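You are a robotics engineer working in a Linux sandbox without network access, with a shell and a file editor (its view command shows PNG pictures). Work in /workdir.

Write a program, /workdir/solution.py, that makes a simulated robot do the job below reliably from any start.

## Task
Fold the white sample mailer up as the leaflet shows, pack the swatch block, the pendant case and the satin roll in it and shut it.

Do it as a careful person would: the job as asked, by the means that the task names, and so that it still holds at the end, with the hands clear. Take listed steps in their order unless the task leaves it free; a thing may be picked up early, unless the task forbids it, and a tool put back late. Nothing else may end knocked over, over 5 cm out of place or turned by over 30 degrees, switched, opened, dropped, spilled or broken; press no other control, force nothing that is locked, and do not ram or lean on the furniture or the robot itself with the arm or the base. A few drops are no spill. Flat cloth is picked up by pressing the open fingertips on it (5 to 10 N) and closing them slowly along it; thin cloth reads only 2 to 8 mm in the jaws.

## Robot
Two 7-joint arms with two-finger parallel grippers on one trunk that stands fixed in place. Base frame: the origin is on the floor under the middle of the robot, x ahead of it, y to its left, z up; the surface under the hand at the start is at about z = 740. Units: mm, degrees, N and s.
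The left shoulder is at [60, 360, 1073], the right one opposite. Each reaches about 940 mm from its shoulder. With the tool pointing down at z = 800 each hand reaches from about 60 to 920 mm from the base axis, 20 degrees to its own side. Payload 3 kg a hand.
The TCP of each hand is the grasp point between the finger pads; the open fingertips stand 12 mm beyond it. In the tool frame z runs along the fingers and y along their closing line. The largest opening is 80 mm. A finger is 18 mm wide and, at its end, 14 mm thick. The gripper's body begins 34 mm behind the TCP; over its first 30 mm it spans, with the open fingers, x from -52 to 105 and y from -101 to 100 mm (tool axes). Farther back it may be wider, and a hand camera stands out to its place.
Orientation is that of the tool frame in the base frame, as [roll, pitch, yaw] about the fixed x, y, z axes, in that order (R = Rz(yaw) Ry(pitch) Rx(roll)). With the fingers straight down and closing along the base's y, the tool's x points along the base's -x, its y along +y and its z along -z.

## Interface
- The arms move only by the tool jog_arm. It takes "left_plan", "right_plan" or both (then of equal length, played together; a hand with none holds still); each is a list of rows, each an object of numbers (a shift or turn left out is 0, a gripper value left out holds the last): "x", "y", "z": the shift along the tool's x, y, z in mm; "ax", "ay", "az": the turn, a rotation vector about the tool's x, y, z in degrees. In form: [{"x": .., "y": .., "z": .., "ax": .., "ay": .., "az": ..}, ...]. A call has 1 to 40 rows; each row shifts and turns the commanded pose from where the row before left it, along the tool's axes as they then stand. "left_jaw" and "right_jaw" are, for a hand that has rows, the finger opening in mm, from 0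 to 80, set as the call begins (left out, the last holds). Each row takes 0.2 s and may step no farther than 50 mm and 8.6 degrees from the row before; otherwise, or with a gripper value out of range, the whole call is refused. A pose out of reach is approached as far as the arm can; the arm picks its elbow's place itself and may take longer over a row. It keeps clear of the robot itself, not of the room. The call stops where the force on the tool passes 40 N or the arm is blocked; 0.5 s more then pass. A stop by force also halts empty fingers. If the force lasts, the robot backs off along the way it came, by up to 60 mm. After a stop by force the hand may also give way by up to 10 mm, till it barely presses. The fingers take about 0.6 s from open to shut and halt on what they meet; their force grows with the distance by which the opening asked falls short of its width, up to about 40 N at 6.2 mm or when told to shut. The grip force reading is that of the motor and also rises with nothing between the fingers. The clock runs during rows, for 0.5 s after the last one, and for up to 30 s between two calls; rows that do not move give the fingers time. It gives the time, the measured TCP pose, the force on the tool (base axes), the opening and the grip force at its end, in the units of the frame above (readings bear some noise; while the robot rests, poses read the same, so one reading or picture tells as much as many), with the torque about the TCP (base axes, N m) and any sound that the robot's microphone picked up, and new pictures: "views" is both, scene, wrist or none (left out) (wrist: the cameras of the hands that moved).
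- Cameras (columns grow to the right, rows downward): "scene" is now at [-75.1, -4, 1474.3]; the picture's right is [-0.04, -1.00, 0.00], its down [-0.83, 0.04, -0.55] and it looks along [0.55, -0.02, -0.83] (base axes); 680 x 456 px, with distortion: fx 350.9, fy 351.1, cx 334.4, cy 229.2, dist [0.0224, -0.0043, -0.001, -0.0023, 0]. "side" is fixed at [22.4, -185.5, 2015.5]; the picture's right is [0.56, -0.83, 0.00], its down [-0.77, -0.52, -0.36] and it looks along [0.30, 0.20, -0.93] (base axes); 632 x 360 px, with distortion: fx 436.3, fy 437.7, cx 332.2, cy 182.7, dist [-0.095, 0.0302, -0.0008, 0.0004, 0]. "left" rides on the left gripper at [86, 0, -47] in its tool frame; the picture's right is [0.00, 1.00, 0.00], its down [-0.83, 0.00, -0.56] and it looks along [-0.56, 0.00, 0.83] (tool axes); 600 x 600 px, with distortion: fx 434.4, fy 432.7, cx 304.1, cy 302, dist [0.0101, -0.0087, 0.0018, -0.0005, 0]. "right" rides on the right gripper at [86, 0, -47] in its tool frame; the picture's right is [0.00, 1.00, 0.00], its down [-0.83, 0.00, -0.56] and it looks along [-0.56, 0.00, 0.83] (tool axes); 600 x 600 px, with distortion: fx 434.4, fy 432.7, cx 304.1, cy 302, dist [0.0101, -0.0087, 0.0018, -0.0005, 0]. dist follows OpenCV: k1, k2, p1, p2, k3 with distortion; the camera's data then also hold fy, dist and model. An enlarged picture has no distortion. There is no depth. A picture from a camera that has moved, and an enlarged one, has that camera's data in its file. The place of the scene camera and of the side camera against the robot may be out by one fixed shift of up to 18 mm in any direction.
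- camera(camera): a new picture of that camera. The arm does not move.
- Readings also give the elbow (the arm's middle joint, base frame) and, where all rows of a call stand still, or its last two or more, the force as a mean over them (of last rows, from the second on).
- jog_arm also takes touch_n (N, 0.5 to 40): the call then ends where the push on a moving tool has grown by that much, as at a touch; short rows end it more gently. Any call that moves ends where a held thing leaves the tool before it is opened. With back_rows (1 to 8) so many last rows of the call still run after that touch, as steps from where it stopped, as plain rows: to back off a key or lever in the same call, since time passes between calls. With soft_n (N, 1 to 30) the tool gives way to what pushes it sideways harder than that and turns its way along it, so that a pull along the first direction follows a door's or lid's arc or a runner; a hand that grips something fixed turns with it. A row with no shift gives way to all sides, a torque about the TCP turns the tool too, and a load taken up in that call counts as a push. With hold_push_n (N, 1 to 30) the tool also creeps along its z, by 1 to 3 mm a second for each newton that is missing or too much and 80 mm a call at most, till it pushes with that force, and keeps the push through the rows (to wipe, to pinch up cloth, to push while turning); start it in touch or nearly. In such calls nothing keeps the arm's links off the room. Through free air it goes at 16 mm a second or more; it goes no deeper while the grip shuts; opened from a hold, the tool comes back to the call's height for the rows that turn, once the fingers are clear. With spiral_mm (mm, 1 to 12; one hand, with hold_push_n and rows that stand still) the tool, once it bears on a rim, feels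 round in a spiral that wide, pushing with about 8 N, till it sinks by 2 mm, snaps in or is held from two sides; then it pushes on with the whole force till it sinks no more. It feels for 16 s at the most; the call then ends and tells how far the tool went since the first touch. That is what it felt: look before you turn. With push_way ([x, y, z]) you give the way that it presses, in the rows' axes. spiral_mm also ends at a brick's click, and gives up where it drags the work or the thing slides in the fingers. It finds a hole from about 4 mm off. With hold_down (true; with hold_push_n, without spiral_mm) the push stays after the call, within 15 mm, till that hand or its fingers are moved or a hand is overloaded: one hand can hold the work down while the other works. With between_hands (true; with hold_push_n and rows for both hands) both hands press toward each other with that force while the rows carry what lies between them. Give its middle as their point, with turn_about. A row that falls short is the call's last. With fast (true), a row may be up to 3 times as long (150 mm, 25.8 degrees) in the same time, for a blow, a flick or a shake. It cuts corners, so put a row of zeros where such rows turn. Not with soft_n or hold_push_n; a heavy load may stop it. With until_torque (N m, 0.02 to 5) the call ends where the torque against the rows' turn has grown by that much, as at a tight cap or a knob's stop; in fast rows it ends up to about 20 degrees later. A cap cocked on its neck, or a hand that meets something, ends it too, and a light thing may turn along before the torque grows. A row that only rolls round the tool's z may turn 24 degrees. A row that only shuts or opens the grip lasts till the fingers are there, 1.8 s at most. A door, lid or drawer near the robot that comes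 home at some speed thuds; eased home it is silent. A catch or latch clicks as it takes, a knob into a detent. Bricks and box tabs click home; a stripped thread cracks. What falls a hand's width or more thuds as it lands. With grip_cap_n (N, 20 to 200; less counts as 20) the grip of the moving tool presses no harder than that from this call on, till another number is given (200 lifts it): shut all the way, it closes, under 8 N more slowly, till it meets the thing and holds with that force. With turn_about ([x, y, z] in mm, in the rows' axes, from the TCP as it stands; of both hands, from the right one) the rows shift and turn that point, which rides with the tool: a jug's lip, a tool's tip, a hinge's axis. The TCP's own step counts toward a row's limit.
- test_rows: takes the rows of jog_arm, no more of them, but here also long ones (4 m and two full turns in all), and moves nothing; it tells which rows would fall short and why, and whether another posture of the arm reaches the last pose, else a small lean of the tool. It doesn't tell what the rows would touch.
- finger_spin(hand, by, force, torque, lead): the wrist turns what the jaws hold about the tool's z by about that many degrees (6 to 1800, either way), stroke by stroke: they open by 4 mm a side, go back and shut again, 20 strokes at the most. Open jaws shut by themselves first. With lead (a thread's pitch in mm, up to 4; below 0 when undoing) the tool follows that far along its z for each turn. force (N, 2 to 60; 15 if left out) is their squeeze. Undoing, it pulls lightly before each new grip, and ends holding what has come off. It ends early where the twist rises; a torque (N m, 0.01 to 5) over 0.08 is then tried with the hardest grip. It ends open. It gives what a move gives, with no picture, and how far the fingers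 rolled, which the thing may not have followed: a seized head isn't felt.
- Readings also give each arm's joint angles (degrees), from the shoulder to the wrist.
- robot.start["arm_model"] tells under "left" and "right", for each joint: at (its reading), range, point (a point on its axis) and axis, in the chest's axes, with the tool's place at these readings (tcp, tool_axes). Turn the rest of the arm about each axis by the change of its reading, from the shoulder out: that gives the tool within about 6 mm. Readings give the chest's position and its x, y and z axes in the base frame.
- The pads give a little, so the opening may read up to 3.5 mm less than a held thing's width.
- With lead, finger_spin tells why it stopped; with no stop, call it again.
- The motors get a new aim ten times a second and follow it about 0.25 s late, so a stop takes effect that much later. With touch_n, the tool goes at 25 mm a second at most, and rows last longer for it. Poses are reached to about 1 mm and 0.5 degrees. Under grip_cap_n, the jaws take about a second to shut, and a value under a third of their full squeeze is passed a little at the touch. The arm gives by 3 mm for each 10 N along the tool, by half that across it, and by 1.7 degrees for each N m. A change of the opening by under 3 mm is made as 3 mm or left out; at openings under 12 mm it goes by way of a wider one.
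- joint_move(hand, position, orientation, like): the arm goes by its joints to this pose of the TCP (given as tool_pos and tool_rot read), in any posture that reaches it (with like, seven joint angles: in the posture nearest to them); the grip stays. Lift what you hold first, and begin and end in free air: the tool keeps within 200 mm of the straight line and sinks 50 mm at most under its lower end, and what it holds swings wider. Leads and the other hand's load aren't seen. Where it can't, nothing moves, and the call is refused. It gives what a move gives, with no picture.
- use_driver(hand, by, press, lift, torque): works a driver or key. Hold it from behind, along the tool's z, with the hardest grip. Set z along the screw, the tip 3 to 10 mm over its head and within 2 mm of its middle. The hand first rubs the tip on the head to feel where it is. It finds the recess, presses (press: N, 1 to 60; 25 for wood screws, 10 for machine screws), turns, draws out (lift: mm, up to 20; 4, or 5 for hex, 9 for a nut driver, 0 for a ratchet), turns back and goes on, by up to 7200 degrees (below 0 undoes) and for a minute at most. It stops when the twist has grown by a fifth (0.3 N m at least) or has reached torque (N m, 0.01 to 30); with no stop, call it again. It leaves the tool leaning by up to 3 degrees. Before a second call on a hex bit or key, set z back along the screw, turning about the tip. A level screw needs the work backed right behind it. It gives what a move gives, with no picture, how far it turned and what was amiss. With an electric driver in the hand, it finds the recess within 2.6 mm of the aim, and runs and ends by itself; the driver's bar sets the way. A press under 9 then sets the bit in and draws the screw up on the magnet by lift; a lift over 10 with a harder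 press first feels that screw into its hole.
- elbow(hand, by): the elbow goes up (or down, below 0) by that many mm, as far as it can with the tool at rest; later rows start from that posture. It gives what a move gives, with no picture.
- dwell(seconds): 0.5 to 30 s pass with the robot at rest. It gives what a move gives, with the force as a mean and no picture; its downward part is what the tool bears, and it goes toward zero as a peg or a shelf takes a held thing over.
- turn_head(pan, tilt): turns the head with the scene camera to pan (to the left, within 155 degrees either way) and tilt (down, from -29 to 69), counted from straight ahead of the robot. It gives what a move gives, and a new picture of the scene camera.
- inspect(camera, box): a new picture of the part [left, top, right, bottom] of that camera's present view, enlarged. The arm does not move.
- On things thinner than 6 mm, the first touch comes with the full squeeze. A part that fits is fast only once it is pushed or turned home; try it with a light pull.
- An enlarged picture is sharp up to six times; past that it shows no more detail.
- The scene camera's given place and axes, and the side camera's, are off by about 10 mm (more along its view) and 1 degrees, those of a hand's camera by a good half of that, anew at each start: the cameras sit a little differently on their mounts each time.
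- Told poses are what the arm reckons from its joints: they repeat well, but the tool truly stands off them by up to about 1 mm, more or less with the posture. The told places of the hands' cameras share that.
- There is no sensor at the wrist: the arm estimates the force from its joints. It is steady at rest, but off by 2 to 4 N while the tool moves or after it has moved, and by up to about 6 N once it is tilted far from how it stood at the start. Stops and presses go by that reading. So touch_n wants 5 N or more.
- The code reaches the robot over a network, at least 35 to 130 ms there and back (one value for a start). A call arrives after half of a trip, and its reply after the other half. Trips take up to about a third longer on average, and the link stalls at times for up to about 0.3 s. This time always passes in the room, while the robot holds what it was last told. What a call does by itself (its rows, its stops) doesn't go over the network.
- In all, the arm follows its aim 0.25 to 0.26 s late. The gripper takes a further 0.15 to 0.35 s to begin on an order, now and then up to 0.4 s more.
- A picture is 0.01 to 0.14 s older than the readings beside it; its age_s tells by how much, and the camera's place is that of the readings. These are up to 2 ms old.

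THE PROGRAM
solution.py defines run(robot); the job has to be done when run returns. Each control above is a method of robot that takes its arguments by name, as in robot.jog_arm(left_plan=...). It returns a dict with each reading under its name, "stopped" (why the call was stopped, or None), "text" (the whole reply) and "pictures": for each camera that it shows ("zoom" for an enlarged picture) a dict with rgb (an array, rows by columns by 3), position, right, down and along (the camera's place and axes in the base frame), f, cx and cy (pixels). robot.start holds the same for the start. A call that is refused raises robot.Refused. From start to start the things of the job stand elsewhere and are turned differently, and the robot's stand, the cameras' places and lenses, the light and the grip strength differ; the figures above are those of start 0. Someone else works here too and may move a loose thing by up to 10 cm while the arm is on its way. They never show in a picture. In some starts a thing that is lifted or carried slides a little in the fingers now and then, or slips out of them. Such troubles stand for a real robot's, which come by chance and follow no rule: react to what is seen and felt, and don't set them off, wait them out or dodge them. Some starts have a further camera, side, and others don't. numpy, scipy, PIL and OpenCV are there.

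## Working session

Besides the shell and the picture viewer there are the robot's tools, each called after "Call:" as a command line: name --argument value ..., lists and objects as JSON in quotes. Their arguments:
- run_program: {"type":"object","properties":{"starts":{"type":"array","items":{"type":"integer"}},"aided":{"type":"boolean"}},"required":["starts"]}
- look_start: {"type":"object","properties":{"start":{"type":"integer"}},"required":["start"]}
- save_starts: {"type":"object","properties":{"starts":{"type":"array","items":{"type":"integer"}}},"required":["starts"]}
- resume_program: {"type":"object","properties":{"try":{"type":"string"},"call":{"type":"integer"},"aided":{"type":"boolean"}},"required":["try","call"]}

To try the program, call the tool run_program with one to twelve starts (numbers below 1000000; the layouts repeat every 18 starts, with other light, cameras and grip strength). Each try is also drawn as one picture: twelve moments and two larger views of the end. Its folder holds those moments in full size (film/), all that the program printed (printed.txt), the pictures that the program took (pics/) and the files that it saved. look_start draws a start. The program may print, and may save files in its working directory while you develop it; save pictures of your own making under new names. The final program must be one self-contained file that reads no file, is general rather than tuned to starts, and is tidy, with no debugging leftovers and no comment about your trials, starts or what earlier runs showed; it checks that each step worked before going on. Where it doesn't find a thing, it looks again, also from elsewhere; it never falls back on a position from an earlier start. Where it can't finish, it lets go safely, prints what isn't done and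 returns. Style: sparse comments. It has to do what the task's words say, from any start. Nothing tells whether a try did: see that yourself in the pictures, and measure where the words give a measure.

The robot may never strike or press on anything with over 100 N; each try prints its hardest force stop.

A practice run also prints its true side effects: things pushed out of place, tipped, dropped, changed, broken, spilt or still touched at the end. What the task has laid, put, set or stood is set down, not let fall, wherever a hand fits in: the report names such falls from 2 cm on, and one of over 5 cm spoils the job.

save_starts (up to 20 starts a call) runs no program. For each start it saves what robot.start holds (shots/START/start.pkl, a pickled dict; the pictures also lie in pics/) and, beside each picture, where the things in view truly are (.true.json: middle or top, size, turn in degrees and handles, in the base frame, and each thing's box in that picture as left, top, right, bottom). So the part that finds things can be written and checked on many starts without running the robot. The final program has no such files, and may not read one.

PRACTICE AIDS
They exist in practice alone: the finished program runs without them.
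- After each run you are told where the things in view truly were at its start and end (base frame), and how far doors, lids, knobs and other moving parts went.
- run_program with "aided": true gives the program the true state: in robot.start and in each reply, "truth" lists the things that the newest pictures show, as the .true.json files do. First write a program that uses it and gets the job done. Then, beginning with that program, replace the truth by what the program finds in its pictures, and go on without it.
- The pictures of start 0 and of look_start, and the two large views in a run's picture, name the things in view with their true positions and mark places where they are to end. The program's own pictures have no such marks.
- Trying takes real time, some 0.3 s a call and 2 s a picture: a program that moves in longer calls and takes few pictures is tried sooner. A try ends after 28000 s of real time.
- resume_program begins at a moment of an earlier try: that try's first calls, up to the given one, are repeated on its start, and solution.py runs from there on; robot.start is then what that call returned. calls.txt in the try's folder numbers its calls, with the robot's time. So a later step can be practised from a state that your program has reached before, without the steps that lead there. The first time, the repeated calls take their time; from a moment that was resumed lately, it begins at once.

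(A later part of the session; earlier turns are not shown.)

```bash
cd /workdir/fin; ls; wc -l *.py; cat mk; cat a_geom.py b_arm.py
```

```text
a_geom.py
b_arm.py
c_see.py
d_item.py
e_rig.py
ed.py
f_fold.py
g_pack.py
h_job.py
lg
mk
t1.py
t10.py
t11.py
t12.py
t13.py
t14.py
t15.py
t16.py
t2.py
t3.py
t4.py
t5.py
t6.py
t7.py
t8.py
t9.py
tv.py
x1.py
x_common.py
z_dev.py
   261 a_geom.py
    88 b_arm.py
   274 c_see.py
   121 d_item.py
   229 e_rig.py
     4 ed.py
   474 f_fold.py
    73 g_pack.py
   417 h_job.py
     7 t1.py
    11 t10.py
    10 t11.py
    10 t12.py
    12 t13.py
    17 t14.py
     7 t15.py
    13 t16.py
    19 t2.py
    24 t3.py
    30 t4.py
    18 t5.py
    20 t6.py
    12 t7.py
    44 t8.py
    23 t9.py
    43 tv.py
    64 x1.py
    46 x_common.py
   104 z_dev.py
  2475 total
#!/usr/bin/env python3
# mk final | mk [last=STEP] [run=DIR at=NAME[:k] first=STEP] [extra=file]
import sys,json,glob,pickle,py_compile
F='/workdir/fin/'; src=''.join(open(f).read() for f in sorted(glob.glob(F+'[a-h]_*.py')))
if sys.argv[1:]!=['final']:
    a=dict(x.split('=') for x in sys.argv[1:]); state=None; call=0; model=None
    if 'run' in a:
        name,_,k=a['at'].partition(':'); d=glob.glob('/workdir/runs/'+a['run']+'*')[0]
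        L=[l.split(' ',2) for l in open(d+'/states.txt') if l.split(' ',2)[1]==name][int(k or 0)]
        call=int(L[0]); state=json.loads(L[2]); a.setdefault('first',name if 'extra' not in a else None); print('resume',d.split('/')[-1],call)
        model=pickle.load(open('/workdir/shots/0/start.pkl','rb'))['arm_model']; model=json.loads(json.dumps(model,default=lambda x:x.tolist()))
    src+=open(F+'z_dev.py').read()+f"\nSTATE={state!r}\nCALL={call}\nMODEL={model!r}\nFIRST={a.get('first')!r}\nLAST={a.get('last')!r}\n"
    if 'extra' in a: src+=open(F+a['extra']).read()
open('/workdir/solution.py','w').write(src); py_compile.compile('/workdir/solution.py',doraise=True)
"""Folds the white sample mailer, packs the three samples in it and shuts it.

Lengths are in mm and angles in degrees. Most points are given in the mailer's frame:
u toward its right side, v toward its lid, w up from the table.
"""
import math
import re

import cv2
import numpy as np
from scipy.spatial.transform import Rotation

TABLE = 740.0
SAFE = TABLE + 300
U, V, W = np.eye(3)
TIP = (0, 0, 12)
CAMERA = (86, 0, -47)
STRETCHED_ELBOW = 56
HANDS = ('left', 'right')
SIDE = {'left': -1, 'right': 1}


class Trouble(Exception):
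    """A step did not go as planned."""


class OutOfReach(Trouble):
    pass


# ---------------------------------------------------------------- geometry

def vec(*values):
    return np.array(values, float)


def unit(v):
    v = np.asarray(v, float)
    return v / np.linalg.norm(v, axis=-1, keepdims=True)


def dot(a, b):
    return (a * b).sum(-1)


def cos(angle):
    return np.cos(np.radians(angle))


def sin(angle):
    return np.sin(np.radians(angle))


def wrap(angle, period=360):
    return (angle + period / 2) % period - period / 2


def turn(axis, angle):
    x, y, z = unit(axis)
    K = np.array([[0, -z, y], [z, 0, -x], [-y, x, 0]])
    a = math.radians(angle)
    return np.eye(3) + math.sin(a) * K + (1 - math.cos(a)) * K @ K


def axes(z, x):
    z = unit(z)
    x = unit(x - z * (x @ z))
    return np.column_stack([x, np.cross(z, x), z])


def down(heading, lean_u=0, lean_v=0):
    """Fingers down with the camera toward the heading; the hand leans toward +u and +v."""
    R = axes(-W, vec(cos(heading), sin(heading), 0))
    lean = math.hypot(lean_u, lean_v)
    return turn((-lean_v, lean_u, 0), lean) @ R if lean > 1e-6 else R


def leaning(heading, lean):
    """Fingers down, the hand leaning toward its camera."""
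    return down(heading, lean * cos(heading), lean * sin(heading))


def mirrored(side, heading, lean_out=0, lean_v=0):
    """Like down for the right side of the mailer, and its mirror image for the left."""
    return down(heading if side > 0 else 180 - heading, side * lean_out, lean_v)


def raised(pose, by):
    return pose[0] + by * W, pose[1]


class Frame:
    """A level frame on the table."""

    def __init__(self, centre, yaw):
        self.centre = vec(centre[0], centre[1], TABLE)
        self.yaw = yaw
        self.R = turn(W, yaw)

    def point(self, p):
        return self.centre + np.asarray(p, float) @ self.R.T

    def local(self, p):
        return (np.asarray(p, float) - self.centre) @ self.R

    def pose(self, p, R, tool_point=TIP):
        """The hand's pose that brings the tool point to p, with orientation R in this frame."""
        R = self.R @ R
        return self.point(p) - R @ np.asarray(tool_point, float), R

    def poser(self, R, tool_point=TIP):
        return lambda u, v, w: self.pose((u, v, w), R, tool_point)

    def bearing(self, p):
        u, v, _ = self.local(p)
        return math.degrees(math.atan2(v, u))


# ---------------------------------------------------------------- the mailer's shape

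def rectangle(u0, u1, v0, v1):
    return [(u0, v0), (u1, v0), (u1, v1), (u0, v1)]


def die_cut():
    """Name -> (parent, point on the crease, crease axis, outline) in the flat blank."""
    ear = [(104.7, 73.6), (167, 73.7), (171.3, 78), (171.3, 106), (146, 118.5), (104.7, 122)]
    wing = [(97.3, 257), (140.5, 241.5), (140.5, 185.5), (133, 168), (125, 153), (118, 141), (111, 133),
            (103, 128), (97.3, 127)]
    tuck = [(92, 263.5), (92, 290), (89.5, 300), (82, 307.5), (72, 310)]
    tuck += [(-u, v) for u, v in tuck[::-1]]
    panels = {
        'base': (None, (0, 0), U, rectangle(-108, 108, -71.5, 71.5)),
        'front': ('base', (0, -71.5), -U, rectangle(-104.7, 104.7, -123.5, -71.5)),
        'back': ('base', (0, 71.5), U, rectangle(-104.7, 104.7, 71.5, 124.3)),
        'lid': ('back', (0, 124.3), U, rectangle(-97.3, 97.3, 124.3, 263.5)),
        'tuck': ('lid', (0, 263.5), U, tuck),
    }
    for side, s in SIDE.items():
        for name, parent, u, outline in (
                ('front ear', 'front', 104.7, np.multiply(ear, (1, -1))),
                ('back ear', 'back', 104.7, ear),
                ('wing', 'lid', 97.3, wing),
                ('outer', 'base', 108, rectangle(108, 161, -72.7, 72.7)),
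                ('roof', side + ' outer', 161, rectangle(161, 168, -69, 69)),
                ('inner', side + ' roof', 168, [(168, -68.6), (218, -65.6), (218, 65.6), (168, 68.6)])):
            panels[side + ' ' + name] = (parent, (s * u, 0), -s * V, np.multiply(outline, (s, 1)))
    return panels


PANELS = die_cut()
NAMES = list(PANELS)
EARS = {side: [side + ' back ear', side + ' front ear'] for side in HANDS}
WALLS = {side: [f'{side} {part}' for part in ('outer', 'roof', 'inner')] for side in HANDS}
WINGS = ['left wing', 'right wing']


def flat_map():
    """Which panel lies at each half millimetre of the flat blank."""
    image = np.full((1000, 1000), 255, np.uint8)
    for i, name in enumerate(NAMES):
        corners = (np.array(PANELS[name][3], float) + (250, 150)) * 2 * 8
        cv2.fillPoly(image, [corners.round().astype(np.int32)], i, shift=3)
    return image


FLAT_MAP = flat_map()


def panel_at(uv):
    cells = np.clip(np.nan_to_num((uv + (250, 150)) * 2 + .5), 0, 999).astype(int)
    return FLAT_MAP[cells[..., 1], cells[..., 0]]


def along_outline(outline, spacing, margin):
    """Points along a polygon, with their outward normals."""
    corners = np.array(outline, float)
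    following = np.roll(corners, -1, 0)
    sense = np.sign((corners[:, 0] * following[:, 1] - corners[:, 1] * following[:, 0]).sum())
    points, normals = [], []
    for a, b in zip(corners, following):
        length, d = np.linalg.norm(b - a), unit(b - a)
        if length > 2 * margin:
            for t in np.linspace(margin, length - margin, int(length / spacing) + 2):
                points.append(a + t * d)
                normals.append(sense * vec(d[1], -d[0]))
    return np.array(points), np.array(normals)


def edge_samples():
    """Points on the panels' edges: place, outward normal, panel, and whether cut or a slot's rim."""
    rows = []
    for i, name in enumerate(NAMES):
        joined = [j for j, other in enumerate(NAMES) if other == PANELS[name][0] or PANELS[other][0] == name]
        for (u, v), normal in zip(*along_outline(PANELS[name][3], 6, 3)):
            notch = name == 'front' and abs(u) < 14 and v < -120
            tab = abs(u) > 217 and 20 < abs(v) < 56
            if not notch and not tab:
                rows.append((u, v, *normal, i, panel_at(vec(u, v) + 2 * normal) not in joined, False))
    for s in (-1, 1):
        for v in (-48, -41, -34, -27, 27, 34, 41, 48):
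            rows += [(s * 98.7, v, s, 0, 0, True, True), (s * 103.3, v, -s, 0, 0, True, True)]
    rows = np.array(rows, float)
    flat = np.zeros((len(rows), 1))
    return (np.hstack([rows[:, :2], flat + 1.5]), np.hstack([rows[:, 2:4], flat]),
            rows[:, 4].astype(int), rows[:, 5] > 0, rows[:, 6] > 0)


EDGE_POINT, EDGE_NORMAL, EDGE_PANEL, EDGE_CUT, EDGE_SLOT = edge_samples()


class Mailer(Frame):
    """The mailer's place on the table and the angle of each crease."""

    def __init__(self, centre, yaw, folds=None):
        super().__init__(centre, yaw)
        self.folds = dict.fromkeys(NAMES, 0.0) | (folds or {})

    def moved(self, centre, yaw):
        return Mailer(centre, yaw, self.folds)

    def folded(self, folds):
        return Mailer(self.centre, self.yaw, self.folds | folds)

    def panels(self):
        """Rotation and shift that carry each panel from the flat blank into the base frame."""
        places = {None: (self.R, self.centre)}
        for name, (parent, crease, axis, _) in PANELS.items():
            R, t = places[parent]
            fold, crease = turn(axis, self.folds[name]), vec(*crease, 1.5)
            places[name] = R @ fold, R @ (crease - fold @ crease) + t
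        return np.array([places[n][0] for n in NAMES]), np.array([places[n][1] for n in NAMES])

    def place(self, panel, points):
        R, t = self.panels()
        return np.einsum('nij,nj->ni', R[panel], points) + t[panel]

    def first_hit(self, eye, points, own):
        """How far along the way from the eye to each point a panel other than its own is met."""
        rays, nearest = points - eye, np.full(len(points), np.inf)
        for i, (R, t) in enumerate(zip(*self.panels())):
            start, way = (eye - t) @ R, rays @ R
            part = (1.5 - start[2]) / np.where(np.abs(way[:, 2]) < 1e-9, 1e-9, way[:, 2])
            hit = (panel_at(start[:2] + part[:, None] * way[:, :2]) == i) & (own != i) & (part > 0)
            nearest = np.where(hit, np.minimum(nearest, part), nearest)
        return nearest


def carried_by(name):
    """Indices of a panel and of all that hang on it."""
    found = [name]
    for other in NAMES:
        if PANELS[other][0] in found:
            found.append(other)
    return [NAMES.index(n) for n in found]


def panels_without(creases):
    return sorted(set(range(len(NAMES))).difference(*map(carried_by, creases)))


# ---------------------------------------------------------------- the arms' shape

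def hand_boxes(gap):
    """Boxes that enclose a hand, as corners in the tool frame; the fingers come first."""
    spans = []
    for s in (1, -1):
        spans += [((-10, 10), (s * gap / 2, s * (gap / 2 + 16)), (-8, 12)),
                  ((-11, 11), (s * gap / 2, s * (gap / 2 + 26)), (-35, -8))]
    spans += [((-28, 28), (-101, 101), (-110, -34)), ((74, 109), (-17, 17), (-83, -46)),
              ((28, 80), (-10, 10), (-90, -66)), ((-52, -28), (-20, 20), (-82, -43))]
    return [np.array([(x, y, z) for x in xs for y in ys for z in zs], float) for xs, ys, zs in spans]


def clearance(pose, gap, points):
    local = (points - pose[0]) @ pose[1]
    return min(np.linalg.norm(local - np.clip(local, box.min(0), box.max(0)), axis=1).min()
               for box in hand_boxes(gap))


class Arm:
    def __init__(self, hand, model, chest, chest_axes):
        chest, C = np.array(chest), np.array(chest_axes)
        self.hand = hand
        self.zero = np.radians(model['at'])
        self.limits = np.radians(model['range'])
        self.limits[3, 0] = np.radians(STRETCHED_ELBOW)
        self.points = np.array(model['point']) @ C + chest
        self.axes = unit(np.array(model['axis']) @ C)
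        self.tcp = np.array(model['tcp']) @ C + chest
        self.tool = Rotation.from_matrix((np.array(model['tool_axes']) @ C).T).as_matrix()
        self.shoulder = self.points[1]

    def forward(self, q):
        R, t, points, joint_axes = np.eye(3), np.zeros(3), [], []
        for point, axis, angle in zip(self.points, self.axes, np.degrees(q - self.zero)):
            points.append(R @ point + t)
            joint_axes.append(R @ axis)
            step = turn(axis, angle)
            R, t = R @ step, R @ (point - step @ point) + t
        return R @ self.tcp + t, R @ self.tool, np.array(points), np.array(joint_axes)

    def solve(self, pose, q, rounds=40):
        """Joint angles near q for the pose, and by how much they miss it."""
        low, high = self.limits.T
        for k in range(rounds):
            p, R, points, joint_axes = self.forward(q)
            error = np.r_[(pose[0] - p) / 300, Rotation.from_matrix(pose[1] @ R.T).as_rotvec()]
            J = np.vstack([np.cross(joint_axes, p - points).T / 300, joint_axes.T])
            inverse = J.T @ np.linalg.inv(J @ J.T + 1e-4 * np.eye(6))
            step = inverse @ error
            if k < rounds - 6:
                comfort = -2 * ((2 * q - low - high) / (high - low)) ** 7
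                comfort[2] -= q[2] / 2
                step += .15 * (np.eye(7) - inverse @ J) @ comfort
            size = np.abs(step).max()
            q = np.clip(q + step * min(1, .35 / max(size, 1e-9)), low, high)
            if size < 1e-3:
                break
        return q, 300 * np.linalg.norm(error[:3]) + 5 * np.degrees(np.linalg.norm(error[3:]))

    def posture(self, poses):
        """The best posture to begin these poses in, and the least room it leaves at the joints' ends."""
        best = (-np.inf, None)
        for roll in (-45, 80, -170):
            q, first, room = np.radians([20, 10, 0, 125, 0, 50, roll]), None, np.inf
            for pose in poses:
                q, miss = self.solve(pose, q)
                first = q if first is None else first
                room = min(room, np.degrees(np.abs(q[:, None] - self.limits).min()) - 3 * miss)
                if room < best[0]:
                    break
            if room > best[0]:
                best = (room, first)
        return best

    def spheres(self, q):
        """Centres and radii of spheres that enclose the links."""
        p, R, points, joint_axes = self.forward(q)
        elbow, wrist = points[3], points[5]
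        ahead = joint_axes[4] * np.sign(joint_axes[4] @ (wrist - elbow))
        aside = joint_axes[5] * SIDE[self.hand]
        links = [(points[0], points[2], 70), (points[2], elbow, 70), (elbow, wrist - 220 * ahead, 70),
                 (wrist - 200 * ahead + 60 * aside, wrist + 82 * aside, 45), (wrist, wrist + 82 * aside, 55),
                 (wrist, p - 207 * R[:, 2], 52), (p - 130 * R[:, 2], p - 245 * R[:, 2], 50)]
        return (np.vstack([np.linspace(a, b, 10) for a, b, _ in links]),
                np.repeat([r for _, _, r in links], 10))
```

```bash
cd /workdir/fin; cat d_item.py e_rig.py
```

```text
class Sample:
    """A thing to pack: its size, the pale marking on its top, and its place in the mailer."""
    HEIGHT = 18

    def __init__(self, name, size, marking, symmetry, berth, lean=0):
        self.name, self.size, self.symmetry, self.berth, self.lean = name, size, symmetry, berth, lean
        self.width, self.grip_depth = size[1], 10 if lean else 12
        self.marking, self.outward = self.contour(*marking)
        self.rim = self.contour(size[0] / 2, size[1] / 2)[0]

    def contour(self, a, b):
        if self.symmetry:
            points, normals = along_outline(rectangle(-a, a, -b, b), 4, 3)
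        else:
            ring = np.arange(0, 360, 12)
            normals = np.c_[cos(ring), sin(ring)]
            points = a * normals
        return [np.c_[xy, np.zeros(len(xy))] for xy in (points, normals)]

    def rim_at(self, spot):
        return spot.point(self.rim + (spot.top - TABLE) * W)

    def colour(self, view):
        red, green, blue = np.moveaxis(np.log(cv2.GaussianBlur(view.rgb, (0, 0), 1) + 6), -1, 0)
        if self.name == 'pendant case':
            return (blue - red > .36) & (blue - green > .2)
        if self.name == 'satin roll':
            return (red - green > .22) & (blue - green > -.02)
        tint = 2 * green - red - blue
        table = tint[(tint > .15) & (view.hidden == 0)]
        return tint > (np.median(table) if len(table) > 20000 else .28) + .17


SAMPLES = [Sample('swatch block', (85, 45), (37.25, 18.2), 180, (-44, 3)),
           Sample('pendant case', (52, 52), (22.6, 21.05), 90, (42, -26.5)),
           Sample('satin roll', (52, 52), (11.75, 11.75), 0, (42, 33), lean=12)]


class Spot(Frame):
    """Where a sample lies; its length runs along u. Sure if its marking was made out."""

    def __init__(self, centre, yaw, top, sure):
        super().__init__(centre, yaw)
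        self.top, self.sure = top, sure


def spot_by_colour(view, sample, top):
    """The patch of the sample's colour that best matches its size, on or near the table's work area."""
    mask = (sample.colour(view) & (view.hidden == 0)).astype(np.uint8)
    mask = cv2.morphologyEx(mask, cv2.MORPH_CLOSE, np.ones((5, 5), np.uint8))
    mask = cv2.morphologyEx(mask, cv2.MORPH_OPEN, np.ones((3, 3), np.uint8))
    best = (1.5, None)
    for contour in cv2.findContours(mask, cv2.RETR_EXTERNAL, cv2.CHAIN_APPROX_SIMPLE)[0]:
        if cv2.contourArea(contour) < 30:
            continue
        outline = view.on_level(contour[:, 0], top)[:, :2].astype(np.float32)
        centre, (a, b), yaw = cv2.minAreaRect(outline)
        error = np.abs(np.log(vec(max(a, b), min(a, b)) / sample.size + 1e-3)).sum()
        error += 1 - cv2.contourArea(outline) / (a * b + 1e-3)
        if error < best[0] and 120 < centre[0] < 900 and abs(centre[1]) < 650:
            best = (error, Spot(centre, yaw if a > b else yaw + 90, top, False))
    return best[1]


def fit_marking(view, sample, start):
    """Fits x, y, yaw and height of a sample's top to its marking; also gives the share that matches."""
    def marking(values):
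        return Frame(values[:2], values[2]).point(sample.marking + (values[3] - TABLE) * W)

    image, values = view.channel(0 if sample.symmetry else 1), start
    zoom = max(1, 200 / np.linalg.norm(marking(start).mean(0) - view.eye))
    for window in zoom * vec(5, 4, 3):
        outward = sample.outward @ turn(W, values[2]).T
        found, normals, strength = find_edges(view, image, marking(values), outward, window)
        if sample.symmetry:
            inner, _, inner_strength = find_edges(view, image, marking(values), -outward, window)
            found, strength = (found + inner) / 2, np.minimum(strength, inner_strength)
        keep = np.nan_to_num(strength) > .5
        if keep.mean() < .35:
            return values, 0
        values = settle(lambda v: dot(view.project(marking(v)) - found, normals)[keep], start, [5, 5, 3, 8],
                        strength[keep], values, window / 2)
    close = np.abs(dot(view.project(marking(values)) - found, normals)[keep]) < .7 * zoom
    return values, close.sum() / np.isfinite(strength).sum()


def spot_by_marking(view, sample, rough):
    """Sharpens a spot by the marking on the sample's top, whose size also tells its height."""
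    image = view.channel(0 if sample.symmetry else 1)
    rough_pixel = view.project(rough.point((0, 0, rough.top - TABLE)))
    inset = 0 if sample.symmetry else 1
    best = (.75, rough)
    for quarter in range(0, 180, sample.symmetry or 180):
        for top in rough.top + vec(0, -7, 7):
            frame = Frame(view.on_level(rough_pixel, top)[0], rough.yaw + quarter)
            line = sample.marking + (top - TABLE) * W - inset * sample.outward
            _, centre, yaw = best_placement(view, image, frame.point(line), frame.point(line + 2 * sample.outward),
                                            frame, 12, 1, range(-9, 10, 3) if sample.symmetry else [0])
            values, share = fit_marking(view, sample, vec(*centre[:2], yaw, top))
            if share > best[0]:
                best = (share, Spot(values[:2], values[2], values[3], True))
    return best[1]


def carton_bounds(view, blank):
    """Points round the space that the brown carton at the back of the table may take up."""
    colour = np.log(cv2.GaussianBlur(view.rgb, (0, 0), 1.5) + 6)
    on_blank = view.project(blank.point([(u, v, 3) for u in range(-90, 91, 15) for v in range(-60, 241, 30)]))
    white = [np.nanmedian(read(view.masked(colour[..., k]), on_blank)) for k in range(3)]
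    red, green, blue = np.moveaxis(colour - white, -1, 0)
    mask = (red - green > .07) & (2 * green - red - blue > .02) & (red - blue > .3) & (view.hidden == 0)
    mask = cv2.morphologyEx(mask.astype(np.uint8), cv2.MORPH_OPEN, np.ones((5, 5), np.uint8))
    points = [np.full((1, 3), 9999.0)]
    for contour in cv2.findContours(mask, cv2.RETR_EXTERNAL, cv2.CHAIN_APPROX_SIMPLE)[0]:
        outline = view.on_level(contour[:, 0], TABLE)[:, :2].astype(np.float32)
        if cv2.contourArea(contour) > 500 and outline[:, 0].min() > 400 and np.abs(outline[:, 1]).min() < 500:
            foot = along_outline(cv2.convexHull(outline)[:, 0], 12, 0)[0]
            points += [np.c_[foot, np.full(len(foot), TABLE + w)] for w in range(10, 240, 25)]
    return np.vstack(points)


# ---------------------------------------------------------------- moving

def rotation_between(a, b):
    return Rotation.from_matrix(a[1].T @ b[1]).as_rotvec(degrees=True)


def row_between(a, b):
    values = np.r_[(b[0] - a[0]) @ a[1], rotation_between(a, b)].round(4)
    return dict(zip(('x', 'y', 'z', 'ax', 'ay', 'az'), values.tolist()))


def between(a, b, share):
    return (a[0] + share * (b[0] - a[0]),
            a[1] @ Rotation.from_rotvec(share * rotation_between(a, b), degrees=True).as_matrix())


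def subdivide(paths, step, twist):
    """Cuts equally long lists of poses into short rows that keep in time with each other."""
    tracks = [[] for _ in paths]
    for legs in zip(*[zip(path, path[1:]) for path in paths]):
        size = max(max(math.dist(a[0], b[0]) / step, np.linalg.norm(rotation_between(a, b)) / twist) for a, b in legs)
        count = max(1, math.ceil(size - 1e-6))
        for track, (a, b) in zip(tracks, legs):
            track += [between(a, b, k / count) for k in range(1, count + 1)]
    return tracks


class Hand:
    """One arm. A pose is the position and the orientation matrix of its TCP."""

    def __init__(self, rig, name):
        self.rig, self.name, self.side = rig, name, SIDE[name]
        self.arm = Arm(name, rig.now['arm_model'][name], rig.now['chest position'], rig.now['chest axes'])
        self.home = vec(380, -580 * self.side, SAFE + 60), down(180)
        self.aim, self.hold, self.asked_gap = self.pose, None, self.gap

    @property
    def pose(self):
        return (vec(*self.rig.now[self.name + '_tool_pos']),
                Rotation.from_euler('xyz', self.rig.now[self.name + '_tool_rot'], degrees=True).as_matrix())

    @property
    def gap(self):
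        return self.rig.now[self.name + '_finger_gap']

    def tip(self, frame, tool_point=TIP):
        p, R = self.pose
        return frame.local(p + R @ tool_point)

    def reaches(self, *poses):
        return self.arm.posture(poses)[0] > 4

    def go(self, *poses, **options):
        return self.rig.move({self: poses}, **options)

    def slide(self, shift, rows, **options):
        p, R = self.aim
        return self.go(*[(p + shift * k / rows, R) for k in range(1, rows + 1)], **options)

    def stay(self, rows, **options):
        return self.go(*[self.aim] * rows, **options)

    def jaws(self, gap, cap=200):
        """Sets the opening and waits till the fingers rest."""
        self.stay(4, jaw=gap, grip_cap_n=cap)
        before = gap
        for _ in range(4):
            if abs(self.gap - before) < .7:
                break
            before = self.gap
            self.stay(1)
        return self.gap

    def feel(self, pose, outward=W):
        """Brings the fingertip up against something hard near the pose; tells how much farther out that lies."""
        p, R = pose
        self.go((p + 7 * outward, R))
        for depth in (3, 6, 9):
            self.go((p - depth * outward, R), step=3)
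            found = (self.pose[0] - p) @ outward
            if found + depth > 1.6:
                return found
        raise Trouble('the fingertip meets nothing')

    def feel_edge(self, box, pose, outward):
        """Feels for an edge of the mailer, and corrects the mailer's place by it."""
        outward = box.R @ outward
        box.centre = box.centre + self.feel(pose, outward) * outward

    def keep_pressing(self, force, way=-W, rows=7):
        self.stay(rows, hold_push_n=force, hold_down=True, push_way=(unit(way) @ self.aim[1]).tolist())
        self.hold = force, way

    def pin(self, pose, force, drag=np.zeros(3)):
        """Pins the card to the table, and keeps pressing while the other hand works."""
        self.go(raised(pose, 10))
        self.go(raised(pose, 2), step=4)
        self.keep_pressing(force, drag - W - .33 * unit((pose[0] - self.arm.shoulder) * (1, 1, 0)))

    def lift(self, by, step=15):
        """Rises off something that it may have been pressing on, and takes its bearings anew."""
        self.aim = self.pose
        goal = raised(self.aim, by)
        if self.go(goal, step=step, slack=40, jolts=True):
            self.go(goal, step=step, slack=40)
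        self.aim = self.pose

    def travel(self, pose, then=()):
        """Goes to the pose from above, in a posture that also suits the poses to come."""
        if self.aim[0][2] < SAFE - 5:
            self.go(raised(self.aim, SAFE - self.aim[0][2]), step=45, slack=60)
        high = raised(pose, max(0, SAFE - pose[0][2]))
        roomy = vec(450, -250 * self.side, high[0][2]), high[1]
        for share in (0, .25, .5, .75):
            via = between(high, roomy, share)
            if self.swing_to(via, self.arm.posture([via, pose, *then])[1]):
                if math.dist(self.aim[0], pose[0]) > 1:
                    self.go(high, pose, step=45)
                return
        raise OutOfReach(f'the {self.name} arm finds no way')

    def swing_to(self, pose, posture):
        angles = Rotation.from_matrix(pose[1]).as_euler('xyz', degrees=True)
        try:
            stop = self.rig.call('joint_move', hand=self.name, position=pose[0].tolist(),
                                 orientation=angles.tolist(), like=np.degrees(posture).tolist())['stopped']
        except Trouble:
            return False
        self.aim = pose if not stop and math.dist(self.pose[0], pose[0]) < 4 else self.pose
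        if stop:
            raise Trouble(stop)
        return True

    def park(self):
        if math.dist(self.aim[0], self.home[0]) > 10:
            self.travel(self.home)

    def view_from(self, frame, target, bearing=None, tilt=15, distance=430, swing=0):
        """A picture of the target from about that bearing, or from nearer to the arm's own side."""
        own = frame.bearing(self.arm.shoulder)
        wanted = own if bearing is None else bearing
        for share, flatter, scale in ((0, 0, 1), (0, 10, 1), (.3, 10, .95), (.5, 15, .9), (.5, -10, 1), (1, 20, .85)):
            heading, slope = wanted + share * wrap(own - wanted), tilt + flatter
            level = vec(cos(heading), sin(heading), 0)
            S = turn(level, swing * (1 - share))
            eye = target + scale * distance * S @ (sin(slope) * level + cos(slope) * W)
            pose = frame.pose(eye, S @ leaning(heading, slope - 27), CAMERA)
            if self.reaches(pose, raised(pose, max(0, SAFE - pose[0][2]))):
                try:
                    self.travel(pose)
                    return self.rig.view(self.name)
                except OutOfReach:
                    pass
        raise OutOfReach(f'the {self.name} camera cannot be brought to look')


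class Rig:
    """The robot, its newest readings, and the corrections found for its cameras."""

    def __init__(self, robot):
        self.robot, self.now, self.clicks = robot, robot.start, 0
        self.left, self.right = self.hands = [Hand(self, name) for name in HANDS]
        self.corrections = {}

    def call(self, name, **arguments):
        try:
            reply = getattr(self.robot, name)(**arguments)
        except self.robot.Refused as refusal:
            raise Trouble(f'{name} was refused: {refusal}') from None
        if 'left_tool_pos' in reply:
            self.now = reply
        self.clicks += str(reply.get('heard')).count('click')
        return reply

    def move(self, paths, step=30, twist=7, jaw=None, carrying=False, jolts=False, slack=15, **options):
        """Takes hands together along their lists of poses. True if a touch ended the move."""
        tracks = subdivide([[hand.aim, *path] for hand, path in paths.items()], step, twist)
        pressing, done, renewals = 'hold_push_n' in options, 0, 0
        for hand in paths:
            hand.hold = None
        while done < len(tracks[0]):
            for hand, track in zip(paths, tracks):
                poses = [hand.aim] + track[done:done + 40]
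                options[hand.name + '_plan'] = [row_between(a, b) for a, b in zip(poses, poses[1:])]
                if jaw is not None:
                    options[hand.name + '_jaw'] = hand.asked_gap = float(jaw)
            stop = self.call('jog_arm', **options)['stopped']
            short = 0
            for hand, track in zip(paths, tracks):
                goal = track[done:done + 40][-1]
                miss = math.dist(hand.pose[0], goal[0])
                hand.aim, short = hand.pose if stop or pressing or miss > 8 else goal, max(short, miss)
            if not stop:
                if short > slack and not pressing:
                    raise OutOfReach('a place is out of reach')
                done += 40
                continue
            overload, row = 'passed its limit' in stop, re.search(r'row (\d+)', stop)
            holder = next((hand for hand in self.hands if hand.hold and overload), None)
            jolted = holder and f'{holder.name} hand' in stop and renewals < 3
            if holder:
                # An overload of either hand ends a hold.
                holder.aim, renewals = holder.pose, renewals + 1
                holder.keep_pressing(*holder.hold)
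            if row and (jolted or 'held thing left' in stop and not carrying):
                done += int(row[1]) - 1
            elif 'as much as was asked' in stop or overload and jolts:
                return True
            else:
                raise Trouble(stop)
        return False

    def park(self):
        for hand in self.hands:
            hand.park()

    def view(self, camera):
        """A new picture, with the robot's own parts masked."""
        picture = self.call('camera', camera=camera)['pictures'][camera]
        view = View(picture, self.corrections.get(camera, np.zeros(6)))
        for hand in self.hands:
            (p, R), boxes = hand.pose, hand_boxes(hand.gap)
            for box in boxes[:4] if hand.name == camera else boxes:
                view.hide_hull(p + box @ R.T)
            if hand.name != camera:
                view.hide_spheres(*hand.arm.spheres(np.radians(self.now[hand.name + '_joint angles'])))
        return view
```

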